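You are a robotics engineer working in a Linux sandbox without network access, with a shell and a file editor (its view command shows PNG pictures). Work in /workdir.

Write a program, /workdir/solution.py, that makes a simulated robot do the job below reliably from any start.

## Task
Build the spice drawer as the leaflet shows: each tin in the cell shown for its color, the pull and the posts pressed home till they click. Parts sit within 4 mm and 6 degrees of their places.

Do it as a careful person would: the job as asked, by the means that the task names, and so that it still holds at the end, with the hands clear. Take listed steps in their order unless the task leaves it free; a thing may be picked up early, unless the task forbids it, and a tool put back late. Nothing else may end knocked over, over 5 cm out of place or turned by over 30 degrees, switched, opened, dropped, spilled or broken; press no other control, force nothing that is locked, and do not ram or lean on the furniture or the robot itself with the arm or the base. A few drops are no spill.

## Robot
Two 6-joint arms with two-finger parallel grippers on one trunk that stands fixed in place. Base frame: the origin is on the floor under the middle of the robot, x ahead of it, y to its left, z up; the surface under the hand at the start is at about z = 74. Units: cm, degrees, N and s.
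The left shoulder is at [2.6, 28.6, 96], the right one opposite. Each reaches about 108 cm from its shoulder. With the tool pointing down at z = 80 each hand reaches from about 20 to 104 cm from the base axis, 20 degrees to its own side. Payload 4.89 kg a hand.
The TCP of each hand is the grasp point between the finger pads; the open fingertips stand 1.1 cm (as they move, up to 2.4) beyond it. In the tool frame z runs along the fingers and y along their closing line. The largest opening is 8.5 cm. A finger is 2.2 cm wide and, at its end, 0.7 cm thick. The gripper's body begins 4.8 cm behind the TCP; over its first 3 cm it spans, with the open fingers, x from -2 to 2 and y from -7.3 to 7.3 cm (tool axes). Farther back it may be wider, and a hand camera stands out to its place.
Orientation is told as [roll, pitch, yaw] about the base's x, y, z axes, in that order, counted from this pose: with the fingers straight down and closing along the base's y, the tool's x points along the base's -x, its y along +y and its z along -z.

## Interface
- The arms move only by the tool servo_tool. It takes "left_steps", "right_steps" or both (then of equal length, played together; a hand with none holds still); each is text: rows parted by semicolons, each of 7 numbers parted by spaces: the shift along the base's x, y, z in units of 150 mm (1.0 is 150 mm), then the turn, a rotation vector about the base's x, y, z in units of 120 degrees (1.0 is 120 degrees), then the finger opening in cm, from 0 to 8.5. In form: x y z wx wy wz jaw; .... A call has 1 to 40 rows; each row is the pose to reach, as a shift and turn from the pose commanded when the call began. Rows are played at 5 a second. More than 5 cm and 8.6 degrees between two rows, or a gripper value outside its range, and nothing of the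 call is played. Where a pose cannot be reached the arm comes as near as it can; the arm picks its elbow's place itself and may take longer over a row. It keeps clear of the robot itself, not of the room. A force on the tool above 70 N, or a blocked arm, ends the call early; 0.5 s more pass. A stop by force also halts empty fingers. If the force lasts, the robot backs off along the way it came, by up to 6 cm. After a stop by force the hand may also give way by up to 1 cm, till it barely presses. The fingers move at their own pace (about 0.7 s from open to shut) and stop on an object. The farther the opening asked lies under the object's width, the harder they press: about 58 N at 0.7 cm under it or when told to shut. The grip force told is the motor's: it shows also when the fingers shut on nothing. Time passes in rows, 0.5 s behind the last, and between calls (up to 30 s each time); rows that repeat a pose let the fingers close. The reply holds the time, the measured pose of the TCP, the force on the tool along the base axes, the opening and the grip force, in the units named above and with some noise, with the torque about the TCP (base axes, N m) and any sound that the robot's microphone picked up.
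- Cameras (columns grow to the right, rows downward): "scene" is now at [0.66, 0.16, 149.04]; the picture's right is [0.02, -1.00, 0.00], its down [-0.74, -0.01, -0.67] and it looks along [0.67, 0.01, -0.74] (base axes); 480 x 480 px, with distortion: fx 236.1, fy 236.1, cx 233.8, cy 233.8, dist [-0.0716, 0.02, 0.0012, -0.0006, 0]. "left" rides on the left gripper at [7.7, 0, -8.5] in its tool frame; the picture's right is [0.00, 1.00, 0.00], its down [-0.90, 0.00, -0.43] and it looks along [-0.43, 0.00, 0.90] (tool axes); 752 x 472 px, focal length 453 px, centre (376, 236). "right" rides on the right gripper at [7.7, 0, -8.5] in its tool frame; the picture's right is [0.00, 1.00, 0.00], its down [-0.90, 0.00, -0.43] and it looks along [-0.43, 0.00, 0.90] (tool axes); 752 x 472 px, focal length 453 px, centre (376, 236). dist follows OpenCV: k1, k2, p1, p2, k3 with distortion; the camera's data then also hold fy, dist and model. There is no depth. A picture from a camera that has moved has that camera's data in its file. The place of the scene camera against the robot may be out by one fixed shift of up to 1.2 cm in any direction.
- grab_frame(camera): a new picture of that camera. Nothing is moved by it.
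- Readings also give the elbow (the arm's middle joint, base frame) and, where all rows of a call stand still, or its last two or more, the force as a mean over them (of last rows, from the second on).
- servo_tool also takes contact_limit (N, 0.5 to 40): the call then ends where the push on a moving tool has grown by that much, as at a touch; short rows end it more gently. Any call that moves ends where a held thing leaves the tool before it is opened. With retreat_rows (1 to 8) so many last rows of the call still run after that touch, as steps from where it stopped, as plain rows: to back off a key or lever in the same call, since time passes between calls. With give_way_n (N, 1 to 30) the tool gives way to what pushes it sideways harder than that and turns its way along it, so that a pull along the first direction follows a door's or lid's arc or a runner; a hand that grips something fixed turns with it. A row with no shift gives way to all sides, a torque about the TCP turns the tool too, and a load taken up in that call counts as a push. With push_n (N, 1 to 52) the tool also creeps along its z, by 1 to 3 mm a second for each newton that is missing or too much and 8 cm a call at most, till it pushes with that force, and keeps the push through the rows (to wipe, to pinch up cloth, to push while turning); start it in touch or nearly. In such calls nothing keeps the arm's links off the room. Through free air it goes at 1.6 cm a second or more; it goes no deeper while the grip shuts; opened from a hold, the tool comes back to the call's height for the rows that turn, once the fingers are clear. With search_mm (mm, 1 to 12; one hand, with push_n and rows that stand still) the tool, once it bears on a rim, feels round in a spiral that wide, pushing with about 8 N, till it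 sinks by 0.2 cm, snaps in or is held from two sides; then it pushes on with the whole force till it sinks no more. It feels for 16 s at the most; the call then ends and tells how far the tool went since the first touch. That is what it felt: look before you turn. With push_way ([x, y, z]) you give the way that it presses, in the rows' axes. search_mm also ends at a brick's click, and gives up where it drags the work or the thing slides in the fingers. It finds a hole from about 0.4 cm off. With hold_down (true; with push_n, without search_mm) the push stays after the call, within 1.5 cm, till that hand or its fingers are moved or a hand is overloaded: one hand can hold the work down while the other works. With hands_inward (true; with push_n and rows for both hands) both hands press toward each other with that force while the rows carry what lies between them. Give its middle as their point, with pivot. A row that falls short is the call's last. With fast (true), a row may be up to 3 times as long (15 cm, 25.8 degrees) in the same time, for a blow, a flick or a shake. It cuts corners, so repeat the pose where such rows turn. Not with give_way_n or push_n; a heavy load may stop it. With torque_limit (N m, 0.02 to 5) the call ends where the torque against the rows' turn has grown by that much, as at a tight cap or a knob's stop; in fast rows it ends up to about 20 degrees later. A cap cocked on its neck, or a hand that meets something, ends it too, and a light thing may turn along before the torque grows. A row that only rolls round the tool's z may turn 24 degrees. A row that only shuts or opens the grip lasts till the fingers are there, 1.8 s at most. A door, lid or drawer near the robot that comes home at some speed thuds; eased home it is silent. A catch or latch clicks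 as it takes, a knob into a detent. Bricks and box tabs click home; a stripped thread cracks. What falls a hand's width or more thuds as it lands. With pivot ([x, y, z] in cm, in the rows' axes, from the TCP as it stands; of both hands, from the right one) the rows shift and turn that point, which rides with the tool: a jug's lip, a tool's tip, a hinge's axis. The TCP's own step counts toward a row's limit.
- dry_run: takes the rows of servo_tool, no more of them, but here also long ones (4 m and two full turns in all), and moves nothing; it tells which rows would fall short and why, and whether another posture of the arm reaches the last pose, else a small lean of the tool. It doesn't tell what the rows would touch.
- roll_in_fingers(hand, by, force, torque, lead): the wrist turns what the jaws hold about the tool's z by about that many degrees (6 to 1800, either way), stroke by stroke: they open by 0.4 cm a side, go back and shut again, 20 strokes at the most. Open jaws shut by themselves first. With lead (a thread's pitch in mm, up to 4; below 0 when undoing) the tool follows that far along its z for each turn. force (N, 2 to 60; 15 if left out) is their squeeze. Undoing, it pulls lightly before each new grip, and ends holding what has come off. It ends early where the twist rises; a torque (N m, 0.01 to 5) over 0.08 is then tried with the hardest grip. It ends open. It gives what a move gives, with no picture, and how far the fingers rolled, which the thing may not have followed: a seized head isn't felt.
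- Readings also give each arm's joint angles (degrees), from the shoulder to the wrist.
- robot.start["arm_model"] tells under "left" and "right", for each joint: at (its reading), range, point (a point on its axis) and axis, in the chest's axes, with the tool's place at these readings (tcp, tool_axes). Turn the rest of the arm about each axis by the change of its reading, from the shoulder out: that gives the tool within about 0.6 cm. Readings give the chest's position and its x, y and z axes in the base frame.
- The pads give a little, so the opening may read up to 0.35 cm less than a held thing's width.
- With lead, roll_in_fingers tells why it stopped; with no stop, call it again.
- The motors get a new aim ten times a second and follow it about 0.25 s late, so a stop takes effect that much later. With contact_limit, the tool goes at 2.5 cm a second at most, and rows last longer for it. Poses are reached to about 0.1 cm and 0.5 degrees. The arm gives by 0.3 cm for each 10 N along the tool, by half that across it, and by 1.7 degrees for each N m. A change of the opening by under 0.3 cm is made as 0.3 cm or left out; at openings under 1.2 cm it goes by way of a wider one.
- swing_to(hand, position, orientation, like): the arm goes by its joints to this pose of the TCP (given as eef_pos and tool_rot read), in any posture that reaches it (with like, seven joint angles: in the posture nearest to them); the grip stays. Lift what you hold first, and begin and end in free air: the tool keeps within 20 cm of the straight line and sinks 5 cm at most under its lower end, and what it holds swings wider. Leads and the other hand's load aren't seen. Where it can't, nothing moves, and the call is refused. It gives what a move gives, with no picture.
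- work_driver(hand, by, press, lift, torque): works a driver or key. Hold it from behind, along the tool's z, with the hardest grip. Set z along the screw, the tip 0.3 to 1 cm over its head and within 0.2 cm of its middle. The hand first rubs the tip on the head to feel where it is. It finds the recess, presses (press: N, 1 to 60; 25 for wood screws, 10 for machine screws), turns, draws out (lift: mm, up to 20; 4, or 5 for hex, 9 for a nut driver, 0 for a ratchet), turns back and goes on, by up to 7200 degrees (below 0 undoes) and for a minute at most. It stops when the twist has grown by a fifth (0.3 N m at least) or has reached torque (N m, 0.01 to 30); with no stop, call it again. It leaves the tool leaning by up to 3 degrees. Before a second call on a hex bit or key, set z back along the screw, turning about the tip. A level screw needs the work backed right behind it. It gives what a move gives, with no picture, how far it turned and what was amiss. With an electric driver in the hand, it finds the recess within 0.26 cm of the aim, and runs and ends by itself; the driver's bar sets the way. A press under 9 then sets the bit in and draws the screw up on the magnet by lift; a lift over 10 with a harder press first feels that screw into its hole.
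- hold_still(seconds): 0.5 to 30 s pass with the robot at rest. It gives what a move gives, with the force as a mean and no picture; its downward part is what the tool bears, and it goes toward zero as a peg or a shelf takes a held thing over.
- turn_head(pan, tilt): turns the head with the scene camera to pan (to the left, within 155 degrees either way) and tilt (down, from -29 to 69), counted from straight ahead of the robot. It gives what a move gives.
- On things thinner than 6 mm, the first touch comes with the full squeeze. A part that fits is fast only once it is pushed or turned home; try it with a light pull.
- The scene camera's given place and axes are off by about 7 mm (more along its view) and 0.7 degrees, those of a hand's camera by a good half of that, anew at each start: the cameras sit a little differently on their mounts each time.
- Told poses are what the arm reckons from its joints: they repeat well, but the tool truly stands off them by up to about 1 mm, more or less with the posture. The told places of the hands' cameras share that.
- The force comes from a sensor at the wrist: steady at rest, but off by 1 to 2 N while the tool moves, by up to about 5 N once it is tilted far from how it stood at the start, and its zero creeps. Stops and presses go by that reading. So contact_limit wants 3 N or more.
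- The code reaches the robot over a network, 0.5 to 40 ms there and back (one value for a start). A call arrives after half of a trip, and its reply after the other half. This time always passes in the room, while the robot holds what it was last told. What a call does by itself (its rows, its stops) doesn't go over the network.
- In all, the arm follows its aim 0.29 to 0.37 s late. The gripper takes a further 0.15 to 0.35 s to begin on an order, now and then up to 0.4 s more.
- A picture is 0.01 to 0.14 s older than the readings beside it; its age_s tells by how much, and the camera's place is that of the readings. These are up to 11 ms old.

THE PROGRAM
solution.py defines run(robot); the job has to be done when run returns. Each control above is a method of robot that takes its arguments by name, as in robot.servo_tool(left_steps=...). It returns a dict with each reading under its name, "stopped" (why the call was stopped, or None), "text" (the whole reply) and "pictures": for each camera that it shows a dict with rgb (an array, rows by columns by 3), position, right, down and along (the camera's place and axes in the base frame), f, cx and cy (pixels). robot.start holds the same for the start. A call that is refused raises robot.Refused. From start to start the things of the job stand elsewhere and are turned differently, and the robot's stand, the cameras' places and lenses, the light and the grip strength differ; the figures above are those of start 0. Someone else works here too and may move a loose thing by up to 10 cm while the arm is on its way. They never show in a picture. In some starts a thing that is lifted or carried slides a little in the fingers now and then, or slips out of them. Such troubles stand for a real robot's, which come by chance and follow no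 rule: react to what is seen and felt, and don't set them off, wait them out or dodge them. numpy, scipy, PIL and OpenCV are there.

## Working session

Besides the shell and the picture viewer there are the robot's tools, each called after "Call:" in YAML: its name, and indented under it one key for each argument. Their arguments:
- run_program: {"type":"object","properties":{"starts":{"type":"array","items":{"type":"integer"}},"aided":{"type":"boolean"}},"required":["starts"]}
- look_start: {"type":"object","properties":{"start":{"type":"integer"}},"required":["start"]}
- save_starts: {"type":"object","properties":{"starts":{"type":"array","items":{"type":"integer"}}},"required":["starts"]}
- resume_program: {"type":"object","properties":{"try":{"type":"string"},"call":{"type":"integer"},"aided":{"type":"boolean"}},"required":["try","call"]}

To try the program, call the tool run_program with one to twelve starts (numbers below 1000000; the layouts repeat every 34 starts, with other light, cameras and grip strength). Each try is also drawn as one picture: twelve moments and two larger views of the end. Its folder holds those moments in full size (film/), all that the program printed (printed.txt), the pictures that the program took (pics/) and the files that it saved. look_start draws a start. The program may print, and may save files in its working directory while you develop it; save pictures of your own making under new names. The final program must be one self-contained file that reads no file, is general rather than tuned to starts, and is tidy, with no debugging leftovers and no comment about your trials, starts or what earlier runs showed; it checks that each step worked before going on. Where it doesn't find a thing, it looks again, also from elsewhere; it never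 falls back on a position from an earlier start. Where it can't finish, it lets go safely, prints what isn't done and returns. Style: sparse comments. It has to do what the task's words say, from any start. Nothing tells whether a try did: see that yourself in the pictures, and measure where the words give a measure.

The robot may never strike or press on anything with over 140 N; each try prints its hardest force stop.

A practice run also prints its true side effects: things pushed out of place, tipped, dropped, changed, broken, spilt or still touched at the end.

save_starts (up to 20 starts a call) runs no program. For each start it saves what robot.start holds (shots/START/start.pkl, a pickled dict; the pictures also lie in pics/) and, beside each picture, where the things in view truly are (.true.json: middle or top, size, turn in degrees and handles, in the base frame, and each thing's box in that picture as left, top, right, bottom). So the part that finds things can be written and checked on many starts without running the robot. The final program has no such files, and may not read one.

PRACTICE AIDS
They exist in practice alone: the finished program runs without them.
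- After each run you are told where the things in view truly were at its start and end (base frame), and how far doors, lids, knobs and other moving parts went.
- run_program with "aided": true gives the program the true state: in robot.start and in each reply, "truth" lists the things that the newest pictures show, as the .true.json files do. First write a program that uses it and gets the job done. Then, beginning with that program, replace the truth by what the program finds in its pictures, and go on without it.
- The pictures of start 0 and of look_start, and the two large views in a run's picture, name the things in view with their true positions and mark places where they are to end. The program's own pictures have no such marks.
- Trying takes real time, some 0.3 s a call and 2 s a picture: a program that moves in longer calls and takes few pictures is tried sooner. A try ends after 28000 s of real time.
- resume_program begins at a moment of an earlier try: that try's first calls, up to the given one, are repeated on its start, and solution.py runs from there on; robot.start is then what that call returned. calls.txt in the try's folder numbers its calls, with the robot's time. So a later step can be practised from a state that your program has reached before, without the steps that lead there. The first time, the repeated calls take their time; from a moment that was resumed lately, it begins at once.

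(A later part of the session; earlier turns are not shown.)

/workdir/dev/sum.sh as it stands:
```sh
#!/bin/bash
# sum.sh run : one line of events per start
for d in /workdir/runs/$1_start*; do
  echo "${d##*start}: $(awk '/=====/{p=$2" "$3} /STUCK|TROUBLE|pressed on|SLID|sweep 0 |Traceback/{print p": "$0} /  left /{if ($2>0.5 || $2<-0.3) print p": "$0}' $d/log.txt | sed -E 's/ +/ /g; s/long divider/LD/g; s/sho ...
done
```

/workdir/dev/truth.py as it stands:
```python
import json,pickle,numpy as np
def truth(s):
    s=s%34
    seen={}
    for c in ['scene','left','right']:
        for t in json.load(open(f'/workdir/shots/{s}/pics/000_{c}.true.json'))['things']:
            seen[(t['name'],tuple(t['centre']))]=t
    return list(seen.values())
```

```bash
cd /workdir; dev/sum.sh 027; grep -v "^    ~" runs/027_start155/log.txt | cut -c1-200; grep -c . runs/027_start155/log.txt; for s in 148 146 156 163 168; do grep -E "left the tool|^found" runs/027_start$s/log.txt | sed -E 's/ +/ /g; s/F \[.*w / w /' | cut -c1-110; done; cat src/30_vision.py | sed -n '/^def find(/,/^def /p'
```

```text
146: SD: sweep 0 0.3|front : TROUBLE the front slipped out of the fingers|pull : SLID|post : sweep 0 0.3|rail : sweep 0 0.3|
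148: rail : sweep 0 0.3|
154: SD: sweep 0 0.3|post : sweep 0 0.3|post : sweep 0 0.3|post : sweep 0 0.3|rail : sweep 0 0.3|
155: 
156: SD: sweep 0 0.3|SD: left 0.8|SD: pressed on -6.550000000000001 0 -0.01|SD: pressed on 6.550000000000001 0 0.05|front : sweep 0 0.3|yellow tin: TROUBLE the yellow tin slipped out of the fingers|
158: yellow tin: SLID|green tin: TROUBLE the green tin is not where it was|
160: front : sweep 0 0.3|green tin: TROUBLE the fingers missed the green tin|post : sweep 0 0.3|
161: SD: sweep 0 0.3|pull : TROUBLE the pull slipped out of the fingers|post : sweep 0 0.3|
163: SD: TROUBLE the SD slipped out of the fingers|SD: TROUBLE the SD slipped out of the fingers|
164: post : sweep 0 0.3|
166: post : sweep 0 0.3|
168: SD: TROUBLE the SD slipped out of the fingers|SD: pressed on -6.550000000000001 0 -0.03|SD: pressed on 6.550000000000001 0 0.04|front : SLID|pull : TROUBLE the fingers missed the pull|pull : TROUBLE the fingers missed the pull|rail : sweep 0 0.3|
calibrated right [ 0.51 -0.24  0.35 -0.11 -0.24 -0.23 -0.16] 6 [ 53.03 -43.32  80.2 ] [44.2  0.   0. ]
calibrated left [ 0.02 -0.09 -0.26 -0.29 -0.32 -0.23 -0.23] 4 [ 53.   -43.25  80.2 ] [44.24  0.    0.  ]
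Stopped: the long divider was not found. Not fitted: front, blue tin, yellow tin, green tin, red tin, short divider, short divider, short divider, long divider, long divider, post, post, post, post, r
85
 ~161 t: 315.9 l [70.29 25.83 89.14] [-7.9 -0.2 0.1] e [0.07 0.1 ]  w the measured one
found front [70.03 25.91 80.6 ] [172.1 0. -0. ]
 ~258 t: 491.6 r [ 68.26 -13.52 93.06] [-74.4 0.3 -0.1] e [7.46 0.07]  w the measured one
found yellow tin [ 69.56 -22.49 76.8 ] [ 90.59 90. -180. ]
 ~115 t: 233.0 l [65.48 40.6 95.36] [-13.6 -0.1 0.3] e [36.35 12.11]  w the measured one
found short divider [68.02 41.29 77.3 ] [161.6 -0. -0.03]
 ~147 t: 310.1 l [63.92 38.86 92.24] [-14.3 0.1 -0.2] e [34.18 13.16]  w the measured one
found short divider [68.34 37.22 78.25] [162.17 8.21 -7.51]
 ~138 t: 270.3 l [69.29 39.18 95.37] [-14. 0.1 0.3] e [42.44 13.42]  w the measured one
found short divider [72.97 41.22 78.04] [162.29 7.71 -7.67]
found pull [89.49 28.72 75.04] [57.75 0.1 29. ]
def find(shape, count, views, area, half, others, enough=0.7):
    """Up to count poses of a shape that lie apart from the other things and from each other."""
    around, found = [(t.pose, t.shape.solids) for t in others], []
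    for guess, score in scan(shape, views, area, half, 2 * count + 4):
        fit = Fit(shape, guess, views, (0.8, 0.8, 0, 0, 0, 3 * bool(shape.period)), around)
        colour = colour_share(shape.colour, apply(fit.pose, top_face(shape)[0]), views, around)
        if fit.quality > 0.22 and colour > 0.12 and fit.quality + colour > enough:
            found.append((score + 1.5 * fit.quality + colour, fit.pose))
    poses = []
    for _, T in sorted(found, key=lambda f: -f[0]):
        footing = apply(T, top_face(shape)[0] * (1, 1, 0)) * (1, 1, 0) + (0, 0, TABLE_Z + 1.2)
        taken = [(t.pose, [t.shape.bounds]) for t in others]
        taken += [(P, [block((-x, x), (-y - 1, y + 1), (-shape.top, 0))]) for P in poses for x, y, _ in [shape.high]]
        if len(poses) < count and Solids(taken).distance(footing).min() > 0.2:
            poses.append(T)
    return poses


def find_leaflet(views, table, around):
```

View /workdir/runs/027_start155/film.png

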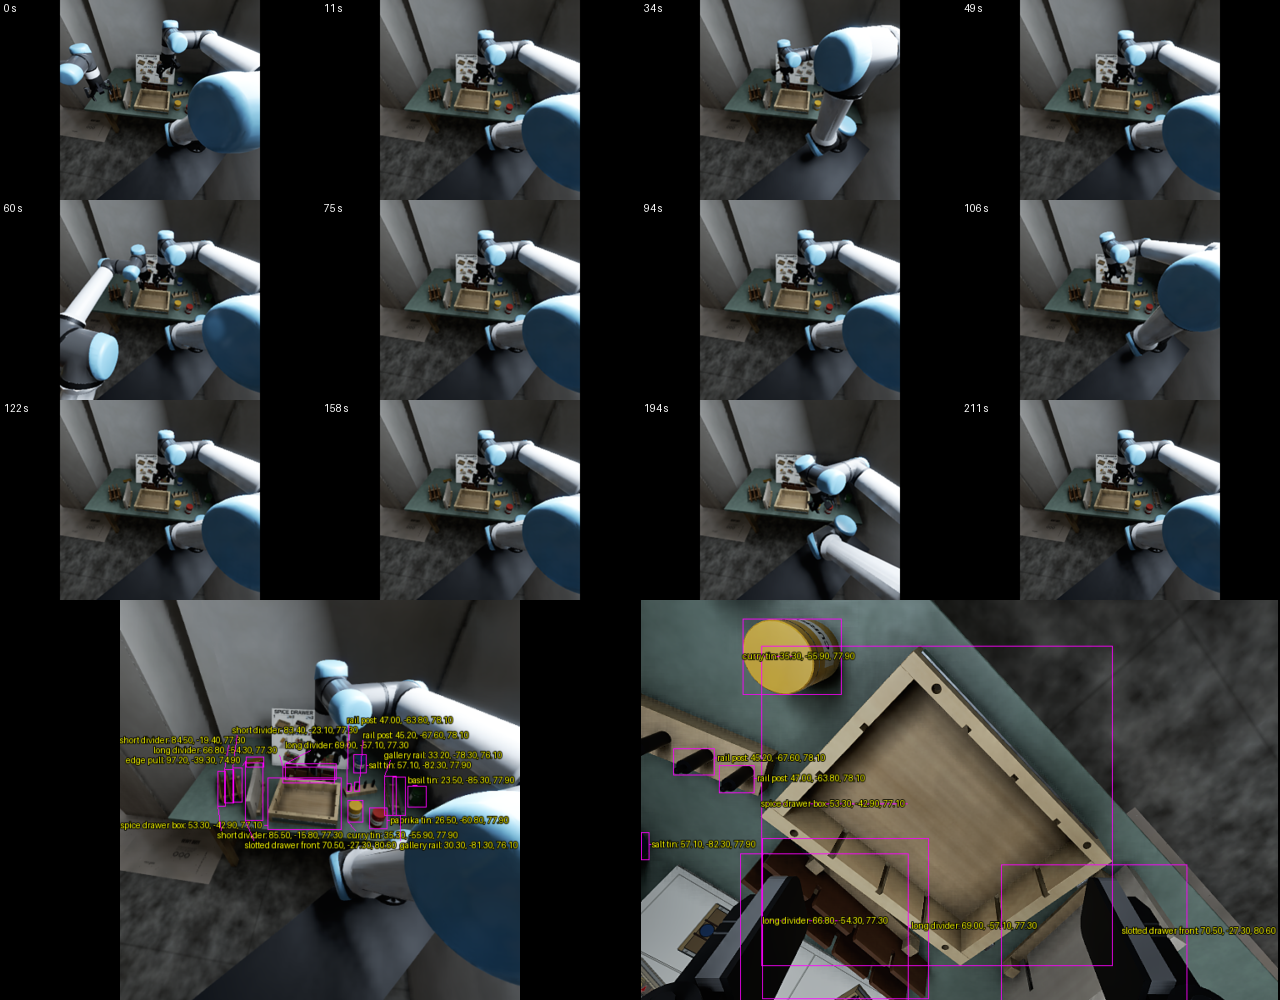

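```bash
cd /workdir && sed -n '/^class Lazy/,$p' dev/data.py; sed -n '1,/^def find(/p' src/30_vision.py
```

```text
class Lazy(S.View):
    def __getattr__(s,k):
        if k!='image': raise AttributeError(k)
        s.image=cv2.GaussianBlur(cv2.imread(s.file)[...,::-1].astype(np.float32),(0,0),0.8);return s.image
def runviews(d):
    st=pickle.load(open(f'/workdir/shots/{num(d)%34}/start.pkl','rb')) if not os.path.exists(d+'/mounts.pkl') else None
    fs=[f for f in sorted(glob.glob(d+'/pics/*.png'),key=lambda f:int(os.path.basename(f).split('_')[0])) if not os.path.basename(f).startswith('000') and 'scene' not in f]
    out={}
    for rec,f in zip(pickle.load(open(d+'/views.pkl','rb')),fs):
        n,name,err,fingers=rec[:4]
        if st: cam=S.Camera(st,name)
        else: cam=S.Camera.__new__(S.Camera);cam.name=name;cam.bias_turn,cam.bias_shift=pickle.load(open(d+'/mounts.pkl','rb'))[name];cam.tone=rec[4]
        cam.error=err;j=json.load(open(f[:-4]+'.json'));j['rgb']=np.zeros((4,4,3));v=Lazy(j,cam,8.5);del v.image;v.size=np.array([752,472]);v.fingers=fingers;v.file=f;v.number='#%d'%n;out[n]=v
    return out
# ---------------------------------------------------------------- cameras

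MOUNT = pose((7.69, 0, -8.47), 90, 0, -25.5)


def camera_pose(picture):
    u, _, v = np.linalg.svd(np.array([picture["right"], picture["down"], picture["along"]]).T)
    T = pose(picture["position"])
    T[:3, :3] = u @ v
    return T


def find_table(picture):
    """The pose of the green table top in a picture of the scene camera."""
    log = np.log(cv2.GaussianBlur(picture["rgb"].astype(np.float32), (0, 0), 1.0) + 6)
    green = log[..., 1] - 0.8 * log[..., 0] - 0.2 * log[..., 2]
    green = np.clip(green - np.median(green), -0.02, 0.12)
    grid = np.stack(np.broadcast_arrays(np.arange(20.0, 150)[:, None], np.arange(-110.0, 110), TABLE_Z), -1)
    k1, k2, p1, p2, k3 = picture["dist"]
    best = (-np.inf, None)
    for yaw in range(-80, 81):
        seen = apply(inv(camera_pose(picture)) @ pose(yaw=yaw), grid)
        x, y = np.moveaxis(seen[..., :2] / np.maximum(seen[..., 2:], 1), -1, 0)
        r2 = x * x + y * y
        gain = 1 + k1 * r2 + k2 * r2 ** 2 + k3 * r2 ** 3
        u = (x * gain + 2 * p1 * x * y + p2 * (r2 + 2 * x * x)) * picture["f"] + picture["cx"] - 0.5
        v = (y * gain + p1 * (r2 + 2 * y * y) + 2 * p2 * x * y) * picture["fy"] + picture["cy"] - 0.5
        flat = cv2.remap(green, u.astype(np.float32), v.astype(np.float32), cv2.INTER_LINEAR)
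        inner, top, outer = (cv2.boxFilter(flat, -1, (121 + d, 71 + d), normalize=False, borderType=cv2.BORDER_CONSTANT)
                             for d in (-12, 0, 12))
        score = 4.25 * top - 2 * inner - 2 * outer
        if score.max() > best[0]:
            best = score.max(), pose(yaw=yaw) @ pose(grid[np.unravel_index(score.argmax(), score.shape)])
    return best[1]


class Camera:
    """A hand's camera: the bias of its told pose against the tool's, and a correction (shift, turn, focal length in %)."""

    def __init__(self, start, name):
        model = start["arm_model"][name]
        hand = pose(np.add(start["chest position"], model["tcp"]))
        hand[:3, :3] = Rotation.from_matrix(np.transpose(model["tool_axes"])).as_matrix()
        self.name, self.error, self.tone = name, np.zeros(7), None
        told, eye = camera_pose(start["pictures"][name]), hand @ MOUNT
        self.bias_turn, self.bias_shift = eye[:3, :3] @ told[:3, :3].T, eye[:3, 3] - told[:3, 3]

    def hand(self, picture):
        eye = shifted(camera_pose(picture), self.bias_shift)
        eye[:3, :3] = self.bias_turn @ eye[:3, :3]
        return eye @ inv(MOUNT)


def finger_blocks(jaw):
    tip, half = fingertip(jaw), jaw / 2
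    return [block((-x, x), (s * (half + a), s * (half + b)), (tip - c, tip - d)) for s in (1, -1)
            for x, a, b, c, d in ((1.3, -0.1, 1.1, 2.0, -0.2), (1.3, -0.1, 1.8, 4.5, 0.8), (1.7, 0.0, 4.5, 7.5, 3.0))]


class View:
    """A picture of a hand's camera."""

    def __init__(self, picture, camera, jaw):
        self.camera, self.fingers = camera, finger_blocks(jaw)
        self.hand = camera.hand(picture)
        self.image = cv2.GaussianBlur(picture["rgb"].astype(np.float32), (0, 0), 0.8)
        self.told_focal, self.centre = picture["f"], np.array([picture["cx"], picture["cy"]]) - 0.5
        self.size = np.array(self.image.shape[1::-1])
        self.tone = camera.tone

    @property
    def eye(self):
        return self.hand @ MOUNT @ twist(self.camera.error)

    @property
    def focal(self):
        return self.told_focal * (1 + self.camera.error[6] / 100)

    def project(self, points):
        seen = apply(inv(self.eye), points)
        return seen[..., :2] / np.maximum(seen[..., 2:], 0.5) * self.focal + self.centre

    def at(self, pixels, image=None):
        grid = pixels.astype(np.float32).reshape(len(pixels), -1, 2)
        values = cv2.remap(self.image if image is None else image, grid, None, cv2.INTER_LINEAR)
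        return values.reshape(pixels.shape[:-1] + values.shape[2:])

    def mask(self):
        """1 where the fingers leave the picture free."""
        free = np.pad(np.ones(self.size[::-1] - 12, np.float32), 6)
        for solid in self.fingers:
            corners = solid[:3] + (solid[3:6] + 0.2) * list(itertools.product((1, -1), repeat=3))
            cv2.fillConvexPoly(free, cv2.convexHull(self.project(apply(self.hand, corners)).astype(np.int32)), 0)
        return free

    def shows(self, points, around=()):
        pixels = self.project(points)
        seen = np.all((pixels > 5) & (pixels < self.size - 6), axis=1)
        seen[seen] = ~Solids([(self.hand, self.fingers), *around]).hides(self.eye[:3, 3], points[seen])
        return seen


def pixel_moves(view, T, points, directions):
    """How far a part's points move along these picture directions with its pose and the camera's correction."""
    relative = inv(view.eye) @ T
    seen = apply(relative, points)
    radial = np.sum(directions * seen[:, :2], axis=1) / seen[:, 2]
    push = np.c_[directions, -radial] * view.focal / seen[:, 2:]
    local = push @ relative[:3, :3]
    return np.c_[local, np.radians(np.cross(points, local)), -push, -np.radians(np.cross(seen, push)), radial * view.focal / 100]


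class Edges:
    """A shape's visible edges in a view: how they move with its pose, and the contrast found across them."""

    def __init__(self, view, shape, T, around, reach=np.zeros(6)):
        edges = shape.outline(apply(inv(T), view.eye[:3, 3]))
        ends = view.project(apply(T, edges))
        keep = np.linalg.norm(ends[:, 1] - ends[:, 0], axis=1) > 2
        keep[keep] = view.shows(apply(T, edges[keep].mean(1)), [(T, shape.solids), *around])
        self.points, ends = edges[keep].mean(1), ends[keep]
        along = ends[:, 1] - ends[:, 0]
        normal = along[:, ::-1] * (-1, 1) / np.linalg.norm(along, axis=1, keepdims=True)
        self.moves = pixel_moves(view, T, self.points, normal)[:, :6]
        self.span = int(min(90, 7 + (np.abs(self.moves) @ reach).max(initial=0)))
        self.offsets = np.arange(-self.span, self.span + 0.1, 0.5)
        self.slope = self.strength = np.zeros((0, len(self.offsets)), np.float32)
        self.pixels = view.project(apply(T, self.points))
        if len(ends):
            spots = ends[:, None, 0] + along[:, None] * np.linspace(0.12, 0.88, 7)[:, None]
            across = np.arange(-self.span - 1, self.span + 1.1, 0.5)[:, None]
            pixels = spots[:, :, None] + normal[:, None, None] * across
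            colours = view.at(np.clip(pixels, 0, view.size - 1)).mean(1)
            self.slope = np.linalg.norm(colours[:, 4:] - colours[:, :-4], axis=2)
            sharp = np.maximum(self.slope - cv2.blur(self.slope, (17, 1)), 0)
            self.strength = sharp ** 2 / (sharp ** 2 + (1.5 + 0.03 * colours[:, 2:-2].mean(2)) ** 2)

    def peaks(self, within):
        """The offset of the nearest strong edge, and how much it counts."""
        slope = self.slope
        top = (slope[:, 1:-1] >= slope[:, :-2]) & (slope[:, 1:-1] > slope[:, 2:])
        worth = top * self.strength[:, 1:-1] * slope[:, 1:-1] ** 0.5 * np.exp(-(self.offsets[1:-1] / within) ** 2)
        rows, k = np.arange(len(slope)), worth.argmax(1) + 1
        a, b, c = slope[rows, k - 1], slope[rows, k], slope[rows, k + 1]
        offset = self.offsets[k] + 0.25 * np.clip((a - c) / np.minimum(a - 2 * b + c, -1e-6), -1, 1)
        return offset, self.strength[rows, k] * top[rows, k - 1] * (np.abs(offset) < 2 * within)

    def match(self):
        offset, weight = self.peaks(1.2)
        return weight * np.exp(-(offset / 1.2) ** 2)


def best_shift(sets, reach, start):
    """The change of pose within reach that lays the most edges on contrast, by a beam search.

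    The edges were taken with the change start already made.
    """
    span = max(e.span for e in sets)
    strength = np.concatenate([np.pad(e.strength, ((0, 0), (2 * (span - e.span) + 1,) * 2)) for e in sets])
    moves = np.concatenate([e.moves for e in sets])
    scaled = moves * reach
    weights = np.sum(scaled @ np.linalg.inv(scaled.T @ scaled + 10 * np.eye(6)) * scaled, axis=1)
    weights = np.clip(weights / max(weights.mean(), 1e-9), 0.5, 5)
    thin = slice(None, None, len(moves) // 500 + 1)
    strength, moves, weights = strength[thin], moves[thin], weights[thin]
    gain, half, cells = (weights @ moves ** 4 / weights.sum()) ** 0.25, reach.copy(), np.zeros((1, 6))
    while True:
        k = np.argmax(half * gain)
        done = half[k] * gain[k] < 0.5
        if not done:
            half[k] /= 2
            cells = np.r_[cells - half[k] * np.eye(6)[k], cells + half[k] * np.eye(6)[k]]
        if done or len(cells) > 2000:
            width = 2 * int(1.2 * np.linalg.norm(half * gain)) + 1
            wide = cv2.blur(cv2.dilate(strength, np.ones((1, width), np.uint8)), (width, 1))
            wide[:, [0, -1]] = 0
            index = np.clip(2 * ((cells - start) @ moves.T + span) + 1.5, 0, wide.shape[1] - 1).astype(int)
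            score = wide[np.arange(len(moves)), index] @ weights
            score *= 1 - 0.04 * np.sum((cells / np.maximum(reach, 1e-6)) ** 2, axis=1)
            cells = cells[np.argsort(-score)[:1000]]
        if done:
            return cells[0]


def solve(moves, offsets, weights, mean, spread, scale):
    """Robust least squares with a prior; gives the step and its covariance."""
    step, prior = np.zeros(len(mean)), 1 / np.maximum(spread, 1e-6) ** 2
    for width in (3 * scale, 2 * scale, scale, scale):
        w = weights / (1 + ((offsets - moves @ step) / width) ** 2) / 0.6 ** 2
        covariance = np.linalg.inv((moves.T * w) @ moves + np.diag(prior))
        step = covariance @ ((moves.T * w) @ offsets + prior * mean)
    return step, covariance


class Fit:
    """A shape's pose in some views, searched within reach (shifts and turns in its own frame) of a guess."""

    def __init__(self, shape, guess, views, reach, around=(), spread=None):
        reach = np.array(reach, float)
        spread = reach if spread is None else np.array(spread, float)
        self.pose, self.quality, self.seen, self.doubt = guess, 0.0, 0, spread
        self.match, total = np.zeros(0), np.zeros(6)
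        for _ in range(2):
            sets = [Edges(v, shape, guess @ twist(total), around, reach + np.abs(total)) for v in views]
            views = [v for v, e in zip(views, sets) if len(e.points)]
            if sum(len(e.points) for e in sets) < 6:
                return
            total = best_shift(sets, reach, total)
        for within in (2.5, 1.8, 1.4, 0):
            self.pose = guess @ twist(total)
            sets = [Edges(v, shape, self.pose, around) for v in views]
            if within:
                offsets, weights = np.concatenate([e.peaks(within) for e in sets], axis=1)
                step, covariance = solve(np.concatenate([e.moves for e in sets]), offsets, weights, -total, spread, within / 3)
                total = total + step
        self.match = np.concatenate([e.match() for e in sets])
        self.seen, self.quality = len(self.match), self.match.sum() / max(len(self.match), 1)
        self.doubt = np.sqrt(np.diag(covariance))


def calibrate(camera, box, views, around):
    """Corrects the camera from views of the box out of several directions; gives the box's pose and the views used."""
    spread = np.array([3, 3, 0.012, 0.03, 0.03, 5, 0.4, 0.4, 0.8, 0.5, 0.5, 0.5, 0.6])
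    level = box
    for reach in ((2.0, 2.0, 2.4, 0.8, 0.8, 3), (0.6, 0.6, 0.4, 0.2, 0.2, 1)):
        fits = [(v, Fit(BOX, box, [v], reach, around)) for v in views]
        found = [(v, Edges(v, BOX, f.pose, around)) for v, f in fits if f.seen > 100 and f.quality > 0.55]
        for _ in range(3 if found else 0):
            rows = []
            for view, edges in found:
                off = edges.pixels - view.project(apply(box, edges.points))
                for axis in np.eye(2):
                    moves = pixel_moves(view, box, edges.points, np.tile(axis, (len(off), 1)))
                    rows.append(np.c_[moves, off @ axis, np.full(len(off), 0.1)])
            rows = np.concatenate(rows)
            mean = -np.r_[untwist(inv(level) @ box), camera.error]
            step = solve(rows[:, :13], rows[:, 13], rows[:, 14], mean, spread, 2.0)[0]
            box, camera.error = box @ twist(step), camera.error + step[6:]
    return BOX.standing(box), [v for v, _ in found]


# ---------------------------------------------------------------- finding things

# Mean and spread of log(R / G), log(B / G) and log(G), counted from the table's colour.
COLOURS = {"red": ((1.4, 0.0, -0.4), (0.4, 0.16, 0.8)), "yellow": ((0.48, -1.12, 0.65), (0.13, 0.3, 0.6)),
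           "blue": ((-0.34, 0.68, 0.0), (0.18, 0.24, 0.8)), "green": ((-0.35, -0.55, 0.1), (0.16, 0.22, 0.8)),
           "metal": ((0.23, 0.08, 1.0), (0.09, 0.09, 0.7)), "black": ((0.17, 0.18, -1.7), (0.25, 0.25, 0.6)),
           "wood": ((0.34, -0.17, 0.75), (0.12, 0.12, 0.6)), "walnut": ((0.63, -0.22, -0.55), (0.15, 0.15, 0.7)),
           "cherry": ((0.57, -0.4, 0.0), (0.13, 0.15, 0.65)), "white": ((0.21, 0.06, 0.75), (0.08, 0.09, 0.6)),
           "gold": ((0.56, -1.2, -0.15), (0.14, 0.28, 0.7))}


def tones(rgb):
    log = np.log(rgb + 4)
    return np.stack([log[..., 0] - log[..., 1], log[..., 2] - log[..., 1], log[..., 1]], -1)


def table_tone(view, table):
    spots = apply(table, [(x, y, 0) for x in range(-33, 34, 2) for y in range(-58, 59, 2)])
    found = tones(view.at(view.project(spots[view.shows(spots)])[:, None])[:, 0])
    return np.median(found[found[:, 0] <= np.quantile(found[:, 0], 0.45)], axis=0)


def likeness(view, colour, rgb):
    """How much these pixels of a view look like the colour, with the table's green as the measure of the light."""
    mean, spread = np.array(COLOURS[colour], np.float32)
    return np.exp(-0.25 * np.sum(((tones(rgb) - view.tone - mean) / spread) ** 2, axis=-1))


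@lru_cache(maxsize=None)
def top_face(shape):
    """Points on a shape's top face and just beside it."""
    solids = Solids([(np.eye(4), shape.solids)])
    xs, ys = (np.linspace(-h - 0.9, h + 0.9, 2 * int(h / 0.3) + 7) for h in shape.high[:2])
    points = np.array([(x, y, -0.1 if shape is not FRONT else -0.35) for x in xs for y in ys])
    away = solids.distance(points)
    pick = np.random.default_rng(0).permutation
    return pick(points[away < -0.04])[:40], pick(points[(away > 0.55) & (away < 0.95)])[:50]


def scan(shape, views, area, half, count):
    """The likeliest poses of an upright shape within a rectangle, by the edges and the colour of its top."""
    cell, bins = 0.3, 12
    pad = int(np.linalg.norm(shape.high[:2]) / cell) + 8
    xs, ys = (np.arange(-pad - int(h / cell), pad + int(h / cell) + 1) * cell for h in half)
    plane = raised(area, TABLE_Z + shape.top - area[2, 3])
    grid = apply(plane, np.stack(np.broadcast_arrays(xs[:, None], ys, 0), -1))
    edges, colour = np.zeros((bins, *grid.shape[:2]), np.float32), np.zeros(grid.shape[:2], np.float32)
    hull, weight = np.ones_like(colour), np.full_like(colour, 0.15)
    for view in views:
        pixels = view.project(grid)
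        valid = view.at(pixels, view.mask()) > 0.99
        if not valid.any():
            continue
        flat = view.at(pixels, cv2.GaussianBlur(view.image, (0, 0), 1.0))
        like, flat = likeness(view, shape.colour, flat), np.log(flat + 12)
        dx, dy = cv2.Sobel(flat, -1, 0, 1, scale=0.125), cv2.Sobel(flat, -1, 1, 0, scale=0.125)
        xx, xy, yy = (dx * dx).sum(2), (dx * dy).sum(2), (dy * dy).sum(2)
        size = (xx + yy) / (xx + yy + 0.12 ** 2) * valid
        angle = 0.5 * np.arctan2(2 * xy, xx - yy)
        for k in range(bins):
            edges[k] += size * np.cos(angle - k * np.pi / bins) ** 8
        colour += like * valid
        hull = np.where(valid, np.minimum(hull, like), hull)
        weight += valid
    edges = np.array([cv2.GaussianBlur(e / weight, (0, 0), 0.6) for e in edges])
    colour, hull = colour / weight, hull * (weight > 1)
    rim = shape.edges[np.all(shape.edges[..., 2] > -0.35, axis=1) & (np.abs(np.diff(shape.edges[..., 2])[:, 0]) < 0.01)]
    rim = rim[::len(rim) // 70 + 1]
    along = np.arctan2(*(rim[:, 1] - rim[:, 0]).T[1::-1])
    inside, beside = top_face(shape)

    def total(maps, points, turn):
        index = np.rint(apply(turn, points)[:, :2] / cell).astype(int) + pad
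        return sum(m[i:i + len(xs) - 2 * pad, j:j + len(ys) - 2 * pad] for m, (i, j) in zip(maps, index)) / len(points)

    best, yaws = np.full((len(xs) - 2 * pad, len(ys) - 2 * pad), -np.inf, np.float32), 0
    for yaw in np.arange(0, 180 if shape.period else 1, 2.5):
        turn = pose(yaw=yaw)
        facing = np.rint((along + np.radians(yaw + 90)) / np.pi * bins).astype(int) % bins
        score = (1.5 * total((edges[k] for k in facing), rim.mean(1), turn) + total(itertools.repeat(colour), inside, turn)
                 - total(itertools.repeat(hull), beside, turn))
        best, yaws = np.maximum(best, score), np.where(score > best, yaw, yaws)
    i, j = np.nonzero(best == cv2.dilate(best, np.ones((11, 11), np.uint8)))
    order = np.argsort(-best[i, j])[:count]
    return [(plane @ pose((xs[a + pad], ys[b + pad], 0), yaws[a, b]), best[a, b]) for a, b in zip(i[order], j[order])]


def colour_share(colour, points, views, around):
    """How much these points look like the colour. The best view counts for half, since glare may spoil the others."""
    seen = [(view, points[view.shows(points, around)]) for view in views]
    likes = [likeness(view, colour, view.at(view.project(spots)[:, None])[:, 0]) for view, spots in seen if len(spots)]
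    best = max((like.sum() / (len(like) + 3) for like in likes), default=0)
    return (np.concatenate(likes + [np.zeros(3)]).mean() + best) / 2


def which_way(shape, T, views, around):
    """Of a pose and its reverse, the one that the shape's one-sided edges speak for, and how clearly."""
    middles = apply(shape.reverse, shape.edges.mean(1))
    poses, votes = (T, T @ shape.reverse), [0.0, 0.0]
    for (k, turned), view in itertools.product(enumerate(poses), views):
        edges = Edges(view, shape, turned, around)
        votes[k] += np.sum(edges.match()[cdist(edges.points, middles).min(1) > 0.12] - 0.35)
    return poses[np.argmax(votes)], abs(votes[0] - votes[1])


def pull_reversed(view, T):
    """Whether a close view of the pull's end shows its middle leg on the other side."""
    end = 4.5 * np.sign(apply(inv(T), view.eye[:3, 3])[0])
    spots = apply(T, [[(end, y, z) for z in np.linspace(-1.6, -0.8, 9)] for y in (-0.385, 0.385)])
    leg, other = tones(view.at(view.project(spots)).mean(1))[:, 1]
    note("pull leg", round(other - leg, 2))  #dev
    return other < leg - 0.25


def find(shape, count, views, area, half, others, enough=0.7):
```

```bash
cd /workdir; ls; wc -l src/*.py; cat build.sh; cat src/60_bench.py
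```

```text
build.sh
dev
pics
runs
shots
solution.py
src
start0
tmp
tools_montage.py
   154 src/10_geom.py
   149 src/20_parts.py
   394 src/30_vision.py
   126 src/35_hunt.py
   191 src/40_arm.py
   190 src/50_plan.py
   304 src/60_bench.py
   618 src/70_job.py
  2126 total
#!/bin/bash
# usage: build.sh extra-files...
cd /workdir
for f in src/*.py "$@"; do cat $f; echo; echo; done | python3 -c "import sys;print(sys.stdin.read().rstrip())" > solution.py
# ---------------------------------------------------------------- what stands where

STOCK = {FRONT: 1, **{tin: 1 for tin in TINS.values()}, SHORT: 3, LONG: 2, POST: 4, RAIL: 2, PULL: 1}
NO_LOAD = np.zeros((0, 3))
WHOLE_TABLE = (38, 62)


class Thing:
    """home is its place in its rest or on the table, seat its pose in the box's frame once it is fitted.

    misses counts how often it was not found where it was thought to be.
    """

    def __init__(self, shape, T):
        self.shape, self.pose, self.home, self.seat, self.misses = shape, T, T, None, 0

    @property
    def at_home(self):
        return self.pose is self.home

    @property
    def upright(self):
        return self.pose[2, 2] > 0.9999

    def correct(self, T):
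        self.home, self.pose = T if self.at_home else self.home, T

    @property
    def rest(self):
        return self.home, RESTS.get(self.shape, [])


def turned_like(T, old):
    """Of a pose and its half turn, the one nearer to an earlier pose."""
    return T if T[:3, 0] @ old[:3, 0] > 0 else T @ pose(yaw=180)


class Bench:
    """Knows the table and the things on it, and gets the arms about."""

    def __init__(self, robot):
        self.arms = [Arm(robot, "right"), Arm(robot, "left")]
        self.table = find_table(robot.start["pictures"]["scene"])
        self.things, self.views, self.table_doubt = [], [], 4.0
        self.box = self.leaflet = self.plan = self.busy = None

    def other(self, arm):
        return self.arms[arm is self.arms[0]]

    def stock(self, shape):
        return [t for t in self.things if t.shape is shape and t.seat is None]

    def seated(self, shape):
        return [t for t in self.things if t.shape is shape and t.seat is not None]

    def placed(self, *skip):
        return [(t.pose, t.shape.solids) for t in self.things if t not in skip]

    def around(self, *skip):
        return self.placed(*skip) + [t.rest for t in self.things]

    def stand(self):
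        """The leaflet with its stand, or the whole strip that it may be in."""
        leaflet, half = (self.table @ pose((6, 0, 0)), 40) if self.leaflet is None else (self.leaflet, 22)
        return leaflet @ pose(pitch=30), [block((-0.7, 5), (-half, half), (0, 30.5))]

    def planner(self, arm, skip=(), load=NO_LOAD, alone=False):
        room = TABLE.solids + [block((-150, 60), (self.table_doubt - 61.9, -90), (-74, 150)), block((36, 70), (-90, 150), (-74, 150))]
        walls = [(self.table, room), self.stand(), (np.eye(4), [block((-10, 21), (-57, 57), (0, 81))])]
        things = self.placed(*skip) + [t.rest for t in self.things if not (t in skip and t.at_home and len(load))]
        if self.plan is None:
            things.append((self.table, [block((-35, 35), (-60, 60), (0, 13))]))
        return Planner(arm, None if alone else self.other(arm), walls, things, load)

    def set_box(self, T):
        self.box.pose = BOX.standing(T)
        for thing in self.things:
            if thing.seat is not None:
                thing.pose = self.box.pose @ thing.seat

    # ---- getting about

    def go(self, arm, goals, planner, jaw=WIDE, holding=False):
        """Takes the arm to the first of the goals that it finds a way to."""
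        for goal in itertools.islice(goals, 4):
            path = planner.route(arm.now, goal, jaw if holding else max(jaw, arm.width))
            if path:
                if arm.play(path + [goal], None if holding else jaw):
                    return True
                if arm.stopped and not holding:
                    self.table_doubt += 1.0
                    raise Trouble("the %s arm met something" % arm.name)
                return False
        return False

    def park(self, arm):
        planner = self.planner(arm)
        goals = (tool((x, arm.side * y, 106), arm.side * yaw)
                 for x, y in ((40, 42), (44, 34), (44, 24)) for yaw in (0, -30, 30, -60, 60))
        return self.go(arm, (T for T in goals if planner.free(T, WIDE, 2)), planner)

    def use(self, arm):
        """Sends the other arm out of the way."""
        if self.busy is not arm:
            self.park(self.other(arm))
        self.busy = arm

    def nearest_arms(self, point):
        return sorted(self.arms, key=lambda a: np.linalg.norm(point[:2] - a.base[:2]) - 8 * (a is self.busy))

    def view_of(self, arm, target, distance, yaw=None, **options):
        self.use(arm)
        planner = self.planner(arm)
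        yaw = angles(self.table)[0] if yaw is None else yaw
        return arm.look() if self.go(arm, planner.viewpoints(target, distance, yaw, **options), planner) else None

    # ---- looking

    def survey(self, shift=0.0):
        spots = [apply(self.table, (x + shift / 2, y + shift, 2)) for x, y in
                 ((-14, -42), (10, -42), (10, -14), (-14, -14), (-14, 14), (10, 14), (10, 42), (-14, 42))]
        for spot in spots:
            for arm in self.arms if spot[1] < 0 else self.arms[::-1]:
                view = self.view_of(arm, spot, 42)
                if view:
                    view.tone = table_tone(view, self.table)
                    self.views.append(view)
                    break
        for arm in self.arms:
            arm.camera.tone = np.median([v.tone for v in self.views if v.camera is arm.camera] or [v.tone for v in self.views], axis=0)

    def find_all(self, shape, count, others):
        for enough, shift in ((0.7, 7), (0.6, -7), (0.45, None)):
            poses = find(shape, count, self.views, self.table, WHOLE_TABLE, others, enough)
            if len(poses) == count:
                return poses
            if shift:
                self.survey(shift)
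        raise Trouble("the %s was not found" % shape.name)

    def calibrate(self, arm, around):
        """Corrects the arm's camera on the box; gives the close views."""
        centre, close = self.box.pose[:3, 3], []
        heading = np.degrees(np.arctan2(*(centre - arm.base)[1::-1]))
        for turn, distance in ((110, 30), (40, 26), (-40, 34), (-110, 30))[::arm.side]:
            close.append(self.view_of(arm, centre, distance, heading + turn, spread=(0, -15, 15, -30, 30, -50, 50)))
        close = [v for v in close if v]
        for views in (close + [v for v in self.views if v.camera is arm.camera], close):
            box, used = calibrate(arm.camera, self.box.pose, views, around)
            if len([v for v in close if v in used]) >= min(3, max(len(close), 1)):
                self.box.pose = box
                note("calibrated", arm.name, arm.camera.error, len(used), box[:3, 3], angles(box))  #dev
                return close
            arm.camera.error = np.zeros(7)
            found = find(BOX, 1, close[-2:], self.box.pose, (14, 14), [])
            self.box.pose = found[0] if found else self.box.pose
        return []

    def turn_right_way(self, thing, views):
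        """Settles which way round a part stands, with more looks from its sides where that isn't plain."""
        for side in (30, 210, 120, 300, 70, 250, None):
            around = self.around(thing)
            T, margin = which_way(thing.shape, thing.pose, views, around)
            thing.correct(T)
            note("which way", thing.shape.name, angles(thing.pose)[0], margin)  #dev
            if margin > 9 or side is None:
                return
            arm, yaw = self.nearest_arms(thing.pose[:3, 3])[0], np.degrees(np.arctan2(thing.pose[1, 3], thing.pose[0, 3])) + side - 60
            view = self.view_of(arm, thing.pose[:3, 3] - (0, 0, 2), 27, yaw, sight=apply(pose(yaw=yaw), (0.64, 0, -0.77)))
            if view:
                views = views + [view]
                thing.correct(Fit(thing.shape, thing.pose, [view], (0.7, 0.7, 0, 0, 0, 2), around).pose)

    def read_leaflet(self):
        ahead = self.table[:3, :3] @ (0.82, 0, -0.57)
        views = [v for v in self.views if abs(apply(inv(self.table), v.hand[:3, 3])[1]) < 25]
        for y, distance in ((-4, 36), (-12, 32), (4, 32), (-18, 38), (12, 38)):
            target = apply(self.table, (16, y, 7)) if self.leaflet is None else apply(self.leaflet, on_sheet(10.5 + y / 4, 6))
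            view = self.view_of(self.nearest_arms(target)[0], target, distance, sight=ahead)
            if view:
                views.append(view)
                self.leaflet = find_leaflet(views, self.table, self.placed())
                plan = self.leaflet is not None and read_plan(view, self.leaflet)
                if plan:
                    return plan
        raise Trouble("the leaflet could not be read")

    def look_round(self):
        self.survey()
        self.box = Thing(BOX, self.find_all(BOX, 1, [])[0])
        front = find(FRONT, 1, self.views, self.table, WHOLE_TABLE, [])
        close = []
        for arm in sorted(self.arms, key=lambda a: a is not self.busy):
            around = [(T, FRONT.solids) for T in front]
            close += self.calibrate(arm, around) or self.calibrate(arm, around)
        self.things = [self.box]
        for shape, count in STOCK.items():
            if shape is POST:
                rack = Thing(POST_RACK, self.find_all(POST_RACK, 1, self.things)[0])
                self.things += [rack] + [Thing(POST, rack.pose @ pose((x, 0, 4.8))) for x in (-6.3, -2.1, 2.1, 6.3)]
            else:
                self.things += [Thing(shape, T) for T in self.find_all(shape, count, self.things)]
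        fit = Fit(TABLE, self.table, self.views, (4.5, 4.5, 0, 0, 0, 2.5), self.placed())
        note("table q %.2f n %d" % (fit.quality, fit.seen), fit.pose[:2, 3], angles(fit.pose)[0].round(1), untwist(inv(self.table) @ fit.pose), fit.doubt)  #dev
        if fit.quality > 0.3:
            self.table, self.table_doubt = fit.pose, self.table_doubt - 4
        for t in self.things: note(t.shape.name, t.pose[:3, 3], angles(t.pose)[0].round(1))  #dev
        self.plan = self.read_leaflet()
        note(self.plan, "leaflet", untwist(inv(self.table) @ self.leaflet))  #dev
        self.turn_right_way(self.box, close)
        for shape in (FRONT, PULL):
            self.turn_right_way(self.stock(shape)[0], self.views + close)
        pickle.dump((self.table, self.leaflet, [(t.shape.name, t.pose) for t in self.things]), open("bench.pkl", "wb"))  #dev

    def look_again(self, shape):
        """Finds the box and the loose parts of this shape anew."""
        self.views = []
        self.survey()
        inside = [t for t in self.things if t.seat is not None]
        fit = Fit(BOX, self.box.pose, self.views, (0.5, 0.5, 0, 0, 0, 1), self.placed(self.box))
        note("box again q %.2f" % fit.quality, untwist(inv(self.box.pose) @ fit.pose))  #dev
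        if fit.quality < 0.4:
            others = [t for t in self.things if t not in inside + [self.box]]
            self.set_box(turned_like(self.find_all(BOX, 1, others)[0], self.box.pose))
        standing = [t for t in self.stock(shape) if t.at_home and t.misses < 2]
        others = [t for t in self.things if t.shape is not shape or t in inside]
        if shape is POST:
            rack = self.stock(POST_RACK)[0]
            others.remove(rack)
            T = turned_like(self.find_all(POST_RACK, 1, others)[0], rack.pose)
            self.move_stock(POST, T @ inv(rack.pose))
            rack.correct(T)
        elif standing:
            poses = find(shape, len(self.stock(shape)), self.views, self.table, WHOLE_TABLE, others)
            costs = [[gap(part.pose, T)[0] for T in poses] for part in standing]
            pairs = [(standing[i], poses[j]) for i, j in zip(*linear_sum_assignment(costs))]
            standing = [part for part, _ in pairs]
            for part, T in pairs:
                note("again", shape.name, untwist(inv(part.pose) @ turned_like(T, part.pose)))  #dev
                part.correct(turned_like(T, part.pose))
        for part in self.stock(shape):
            if part not in standing:
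                self.hunt(part)

    def views_round(self, point, heading):
        """Close views of a point from three sides."""
        views = []
        for yaw in np.degrees(np.arctan2(point[1], point[0])) + heading + np.array([0, 120, 240]):
            sight = apply(pose(yaw=yaw), (0.5, 0, -0.87))
            for arm in self.nearest_arms(point):
                view = self.view_of(arm, point, 33, sight=sight)
                if view:
                    views.append(view)
                    break
        return views

    def hunt(self, part):
        """Finds a part that may lie anywhere in any attitude, beginning where it was last known."""
        shape, around = part.shape, self.around(part) + [self.stand()]
        table = raised(self.table, TABLE_Z - self.table[2, 3])
        likely, views, best = [part.pose, part.home], [], (0, None)
        for attempt in range(5):
            place = np.r_[apply(likely[0], shape.middle)[:2], TABLE_Z]
            views = self.views_round(place + (0, 0, 2), 40 * attempt) + views[:3]
            area = shifted(table, place - table[:3, 3])
            quality, T = find_fallen(shape, views + self.views, area, [20 + shape.high[0] / 2] * 2, around, likely)
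            off = np.linalg.norm(apply(T, shape.middle)[:2] - place[:2])
            note("hunt", shape.name, [v.number for v in views[:3]], "q %.2f off %.1f" % (quality, off), apply(T, shape.middle), T[2, :3])  #dev
            best = max(best, (quality * (off < 12), T), key=lambda found: found[0])
            if best[0] > 0.52 - 0.05 * attempt:
                return self.set_found(part, best[1], views)
            if quality < 0.4 and attempt % 2:
                self.survey(7 * (attempt - 2))
                T = find_fallen(shape, self.views, table, WHOLE_TABLE, around)[1]
            likely = [T] + likely
        raise Trouble("the %s was not found" % shape.name)

    def set_found(self, part, T, views):
        shape = part.shape
        if shape in (LONG, SHORT):
            T, margin = which_way(shape, T, views, self.around(part))
            note("which way up", round(margin, 1))  #dev
        part.pose = T = squared(shape, T)
        note("found", shape.name, apply(T, shape.middle), angles(T))  #dev
        if part.upright and abs(T[2, 3] - TABLE_Z - shape.top) < 0.01 and (shape not in RESTS or gap(T, part.home)[0] < 6):
            part.home = T
        if part.upright and shape.period == 360:
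            self.turn_right_way(part, views)

    def move_stock(self, shape, change):
        for thing in self.things:
            if thing.shape is shape:
                at_home, thing.home = thing.at_home, change @ thing.home
                thing.pose = thing.home if at_home else thing.pose

    def sight(self, part, view):
        """Corrects an upright part's pose by a close view, or tells that it isn't there."""
        fit = Fit(part.shape, part.pose, [view], (0.45, 0.45, 0, 0, 0, 1.5 * bool(part.shape.period)), self.around(part))
        note("sight", part.shape.name, view.number, "q %.2f n %d" % (fit.quality, fit.seen), untwist(inv(part.pose) @ fit.pose)[[0, 1, 5]])  #dev
        if fit.seen >= 15:
            if fit.quality < 0.27:
                part.misses += 1
                raise Trouble("the %s is not where it was" % part.shape.name)
            part.correct(fit.pose)
```

```bash
cd /workdir; cat dev/data.py; cat dev/ed.py; ls runs/027_start155 runs/027_start155/pics; cat runs/027_start155/printed.txt | head -40
```

```text
import json,glob,pickle,cv2,numpy as np,sys,os
sys.path.insert(0,'/workdir/dev')
from truth import truth
def pic(f):
    j=json.load(open(f[:-4]+'.json'));j['rgb']=cv2.imread(f)[...,::-1].copy();j['file']=f;return j
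def files(d):
    fs=[f for f in sorted(glob.glob(d+'/pics/*.png')) if not os.path.basename(f).startswith('000')]
    L=json.load(open(d+'/log.json'));return list(zip(L['log'],fs)),np.array(L['table'])
sys.path.insert(0,'/workdir')
import types
def load():
    m=types.ModuleType('S');exec(compile(''.join(open(f).read()+'\n' for f in sorted(glob.glob('/workdir/src/*.py'))),'src','exec'),m.__dict__);return m
S=load()
np.set_printoptions(precision=3,suppress=True,linewidth=200)
def num(d): return int(d.rstrip('/').split('start')[-1])
def views(d):
    st=pickle.load(open(f'/workdir/shots/{num(d)}/start.pkl','rb'));cams={h:S.Camera(st,h) for h in ('left','right')}
    fs,table=files(d);out=[]
    for t,f in fs:
        v=S.View(pic(f),cams['left' if 'left' in f else 'right'],8.5);v.tag=t;v.file=f;v.tone=S.table_tone(v,table);out.append(v)
    return out,cams,table
def true_things(n):
    out=[];names={'salt':'blue','curry':'yellow','basil':'green','paprika':'red'};posts=[]
    for t in truth(n):
        c=np.array(t['centre']);w=t['yaw'];k=t['name']
        mk=lambda sh,dw=0:S.pose((*c[:2],74+sh.top),w+dw)
        if 'box' in k: out.append((S.BOX,mk(S.BOX)@S.pose((.5,0,0))))
        elif 'long' in k: out.append((S.LONG,mk(S.LONG)))
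        elif 'short' in k: out.append((S.SHORT,mk(S.SHORT)))
        elif 'front' in k: out.append((S.FRONT,mk(S.FRONT,-90)))
        elif 'pull' in k: out.append((S.PULL,mk(S.PULL,-90)))
        elif 'tin' in k: sh=S.TINS[names[k.split()[0]]];out.append((sh,mk(sh)))
        elif 'gallery' in k: out.append((S.RAIL,mk(S.RAIL)))
        elif 'post' in k: posts.append(mk(S.POST))
    P=max(posts,key=lambda T:T[1,3])
    out+=[(S.POST,P@S.pose((4.2*i,0,0))) for i in range(4)]+[(S.POST_RACK,P@S.pose((6.3,0,-4.8)))]
    return out
def overlay(v,items,around=(),sc=2,g=0.6):
    im=cv2.resize(pic(v.file)['rgb'][...,::-1],None,fx=sc,fy=sc,interpolation=cv2.INTER_CUBIC);im=(255*(im/255.)**g).astype(np.uint8)
    for sh,T in items:
        e=S.Edges(v,sh,T,[(U,s.solids) for s,U in items if U is not T]+list(around))
        for p,m in zip(e.pixels,e.match()):
            cv2.circle(im,tuple(np.round(((p+.5)*sc-.5)*16).astype(int)),16,(0,255,0) if m>.4 else (0,0,255),-1,cv2.LINE_AA,4)
    return np.ascontiguousarray(im[::-1,::-1])
def calviews(d):
    V,cams,table=views(d)
    for h,e in pickle.load(open(f'/workdir/tmp/cal{num(d)}.pkl','rb')).items(): cams[h].error=e
    return V,cams,table
import copy
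class Lazy(S.View):
    def __getattr__(s,k):
        if k!='image': raise AttributeError(k)
        s.image=cv2.GaussianBlur(cv2.imread(s.file)[...,::-1].astype(np.float32),(0,0),0.8);return s.image
def runviews(d):
    st=pickle.load(open(f'/workdir/shots/{num(d)%34}/start.pkl','rb')) if not os.path.exists(d+'/mounts.pkl') else None
    fs=[f for f in sorted(glob.glob(d+'/pics/*.png'),key=lambda f:int(os.path.basename(f).split('_')[0])) if not os.path.basename(f).startswith('000') and 'scene' not in f]
    out={}
    for rec,f in zip(pickle.load(open(d+'/views.pkl','rb')),fs):
        n,name,err,fingers=rec[:4]
        if st: cam=S.Camera(st,name)
        else: cam=S.Camera.__new__(S.Camera);cam.name=name;cam.bias_turn,cam.bias_shift=pickle.load(open(d+'/mounts.pkl','rb'))[name];cam.tone=rec[4]
        cam.error=err;j=json.load(open(f[:-4]+'.json'));j['rgb']=np.zeros((4,4,3));v=Lazy(j,cam,8.5);del v.image;v.size=np.array([752,472]);v.fingers=fingers;v.file=f;v.number='#%d'%n;out[n]=v
    return out
def sub(path, old, new):
    s=open(path).read(); assert s.count(old)==1, (path, s.count(old), old); open(path,'w').write(s.replace(old,new))
def between(path, a, b, new):
    s=open(path).read(); i=s.index(a); j=s.index(b,i) if b else len(s); open(path,'w').write(s[:i]+new+s[j:])
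G,P,V,H,A,L,B,J=['/workdir/src/%s.py'%n for n in ('10_geom','20_parts','30_vision','35_hunt','40_arm','50_plan','60_bench','70_job')]
runs/027_start155:
calls.txt
film
film.png
log.txt
mounts.pkl
pics
printed.txt
solution.py
views.pkl

runs/027_start155/pics:
000_left.json
000_left.png
000_right.json
000_right.png
000_scene.json
000_scene.png
014_right.json
014_right.png
017_right.json
017_right.png
019_right.json
019_right.png
021_right.json
021_right.png
024_right.json
024_right.png
026_right.json
026_right.png
029_right.json
029_right.png
031_right.json
031_right.png
035_left.json
035_left.png
038_left.json
038_left.png
040_left.json
040_left.png
043_left.json
043_left.png
054_right.json
054_right.png
057_right.json
057_right.png
059_right.json
059_right.png
061_right.json
061_right.png
064_right.json
064_right.png
074_right.json
074_right.png
076_right.json
076_right.png
079_right.json
079_right.png
081_right.json
081_right.png
083_right.json
083_right.png
095_right.json
095_right.png
097_right.json
097_right.png
100_right.json
100_right.png
102_right.json
102_right.png
112_right.json
112_right.png
114_right.json
114_right.png
116_right.json
116_right.png
118_right.json
118_right.png
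120_right.json
120_right.png
132_right.json
132_right.png
134_right.json
134_right.png
136_right.json
136_right.png
138_right.json
138_right.png
Stopped: the long divider was not found. Not fitted: front, blue tin, yellow tin, green tin, red tin, short divider, short divider, short divider, long divider, long divider, post, post, post, post, rail, rail, pull.
```

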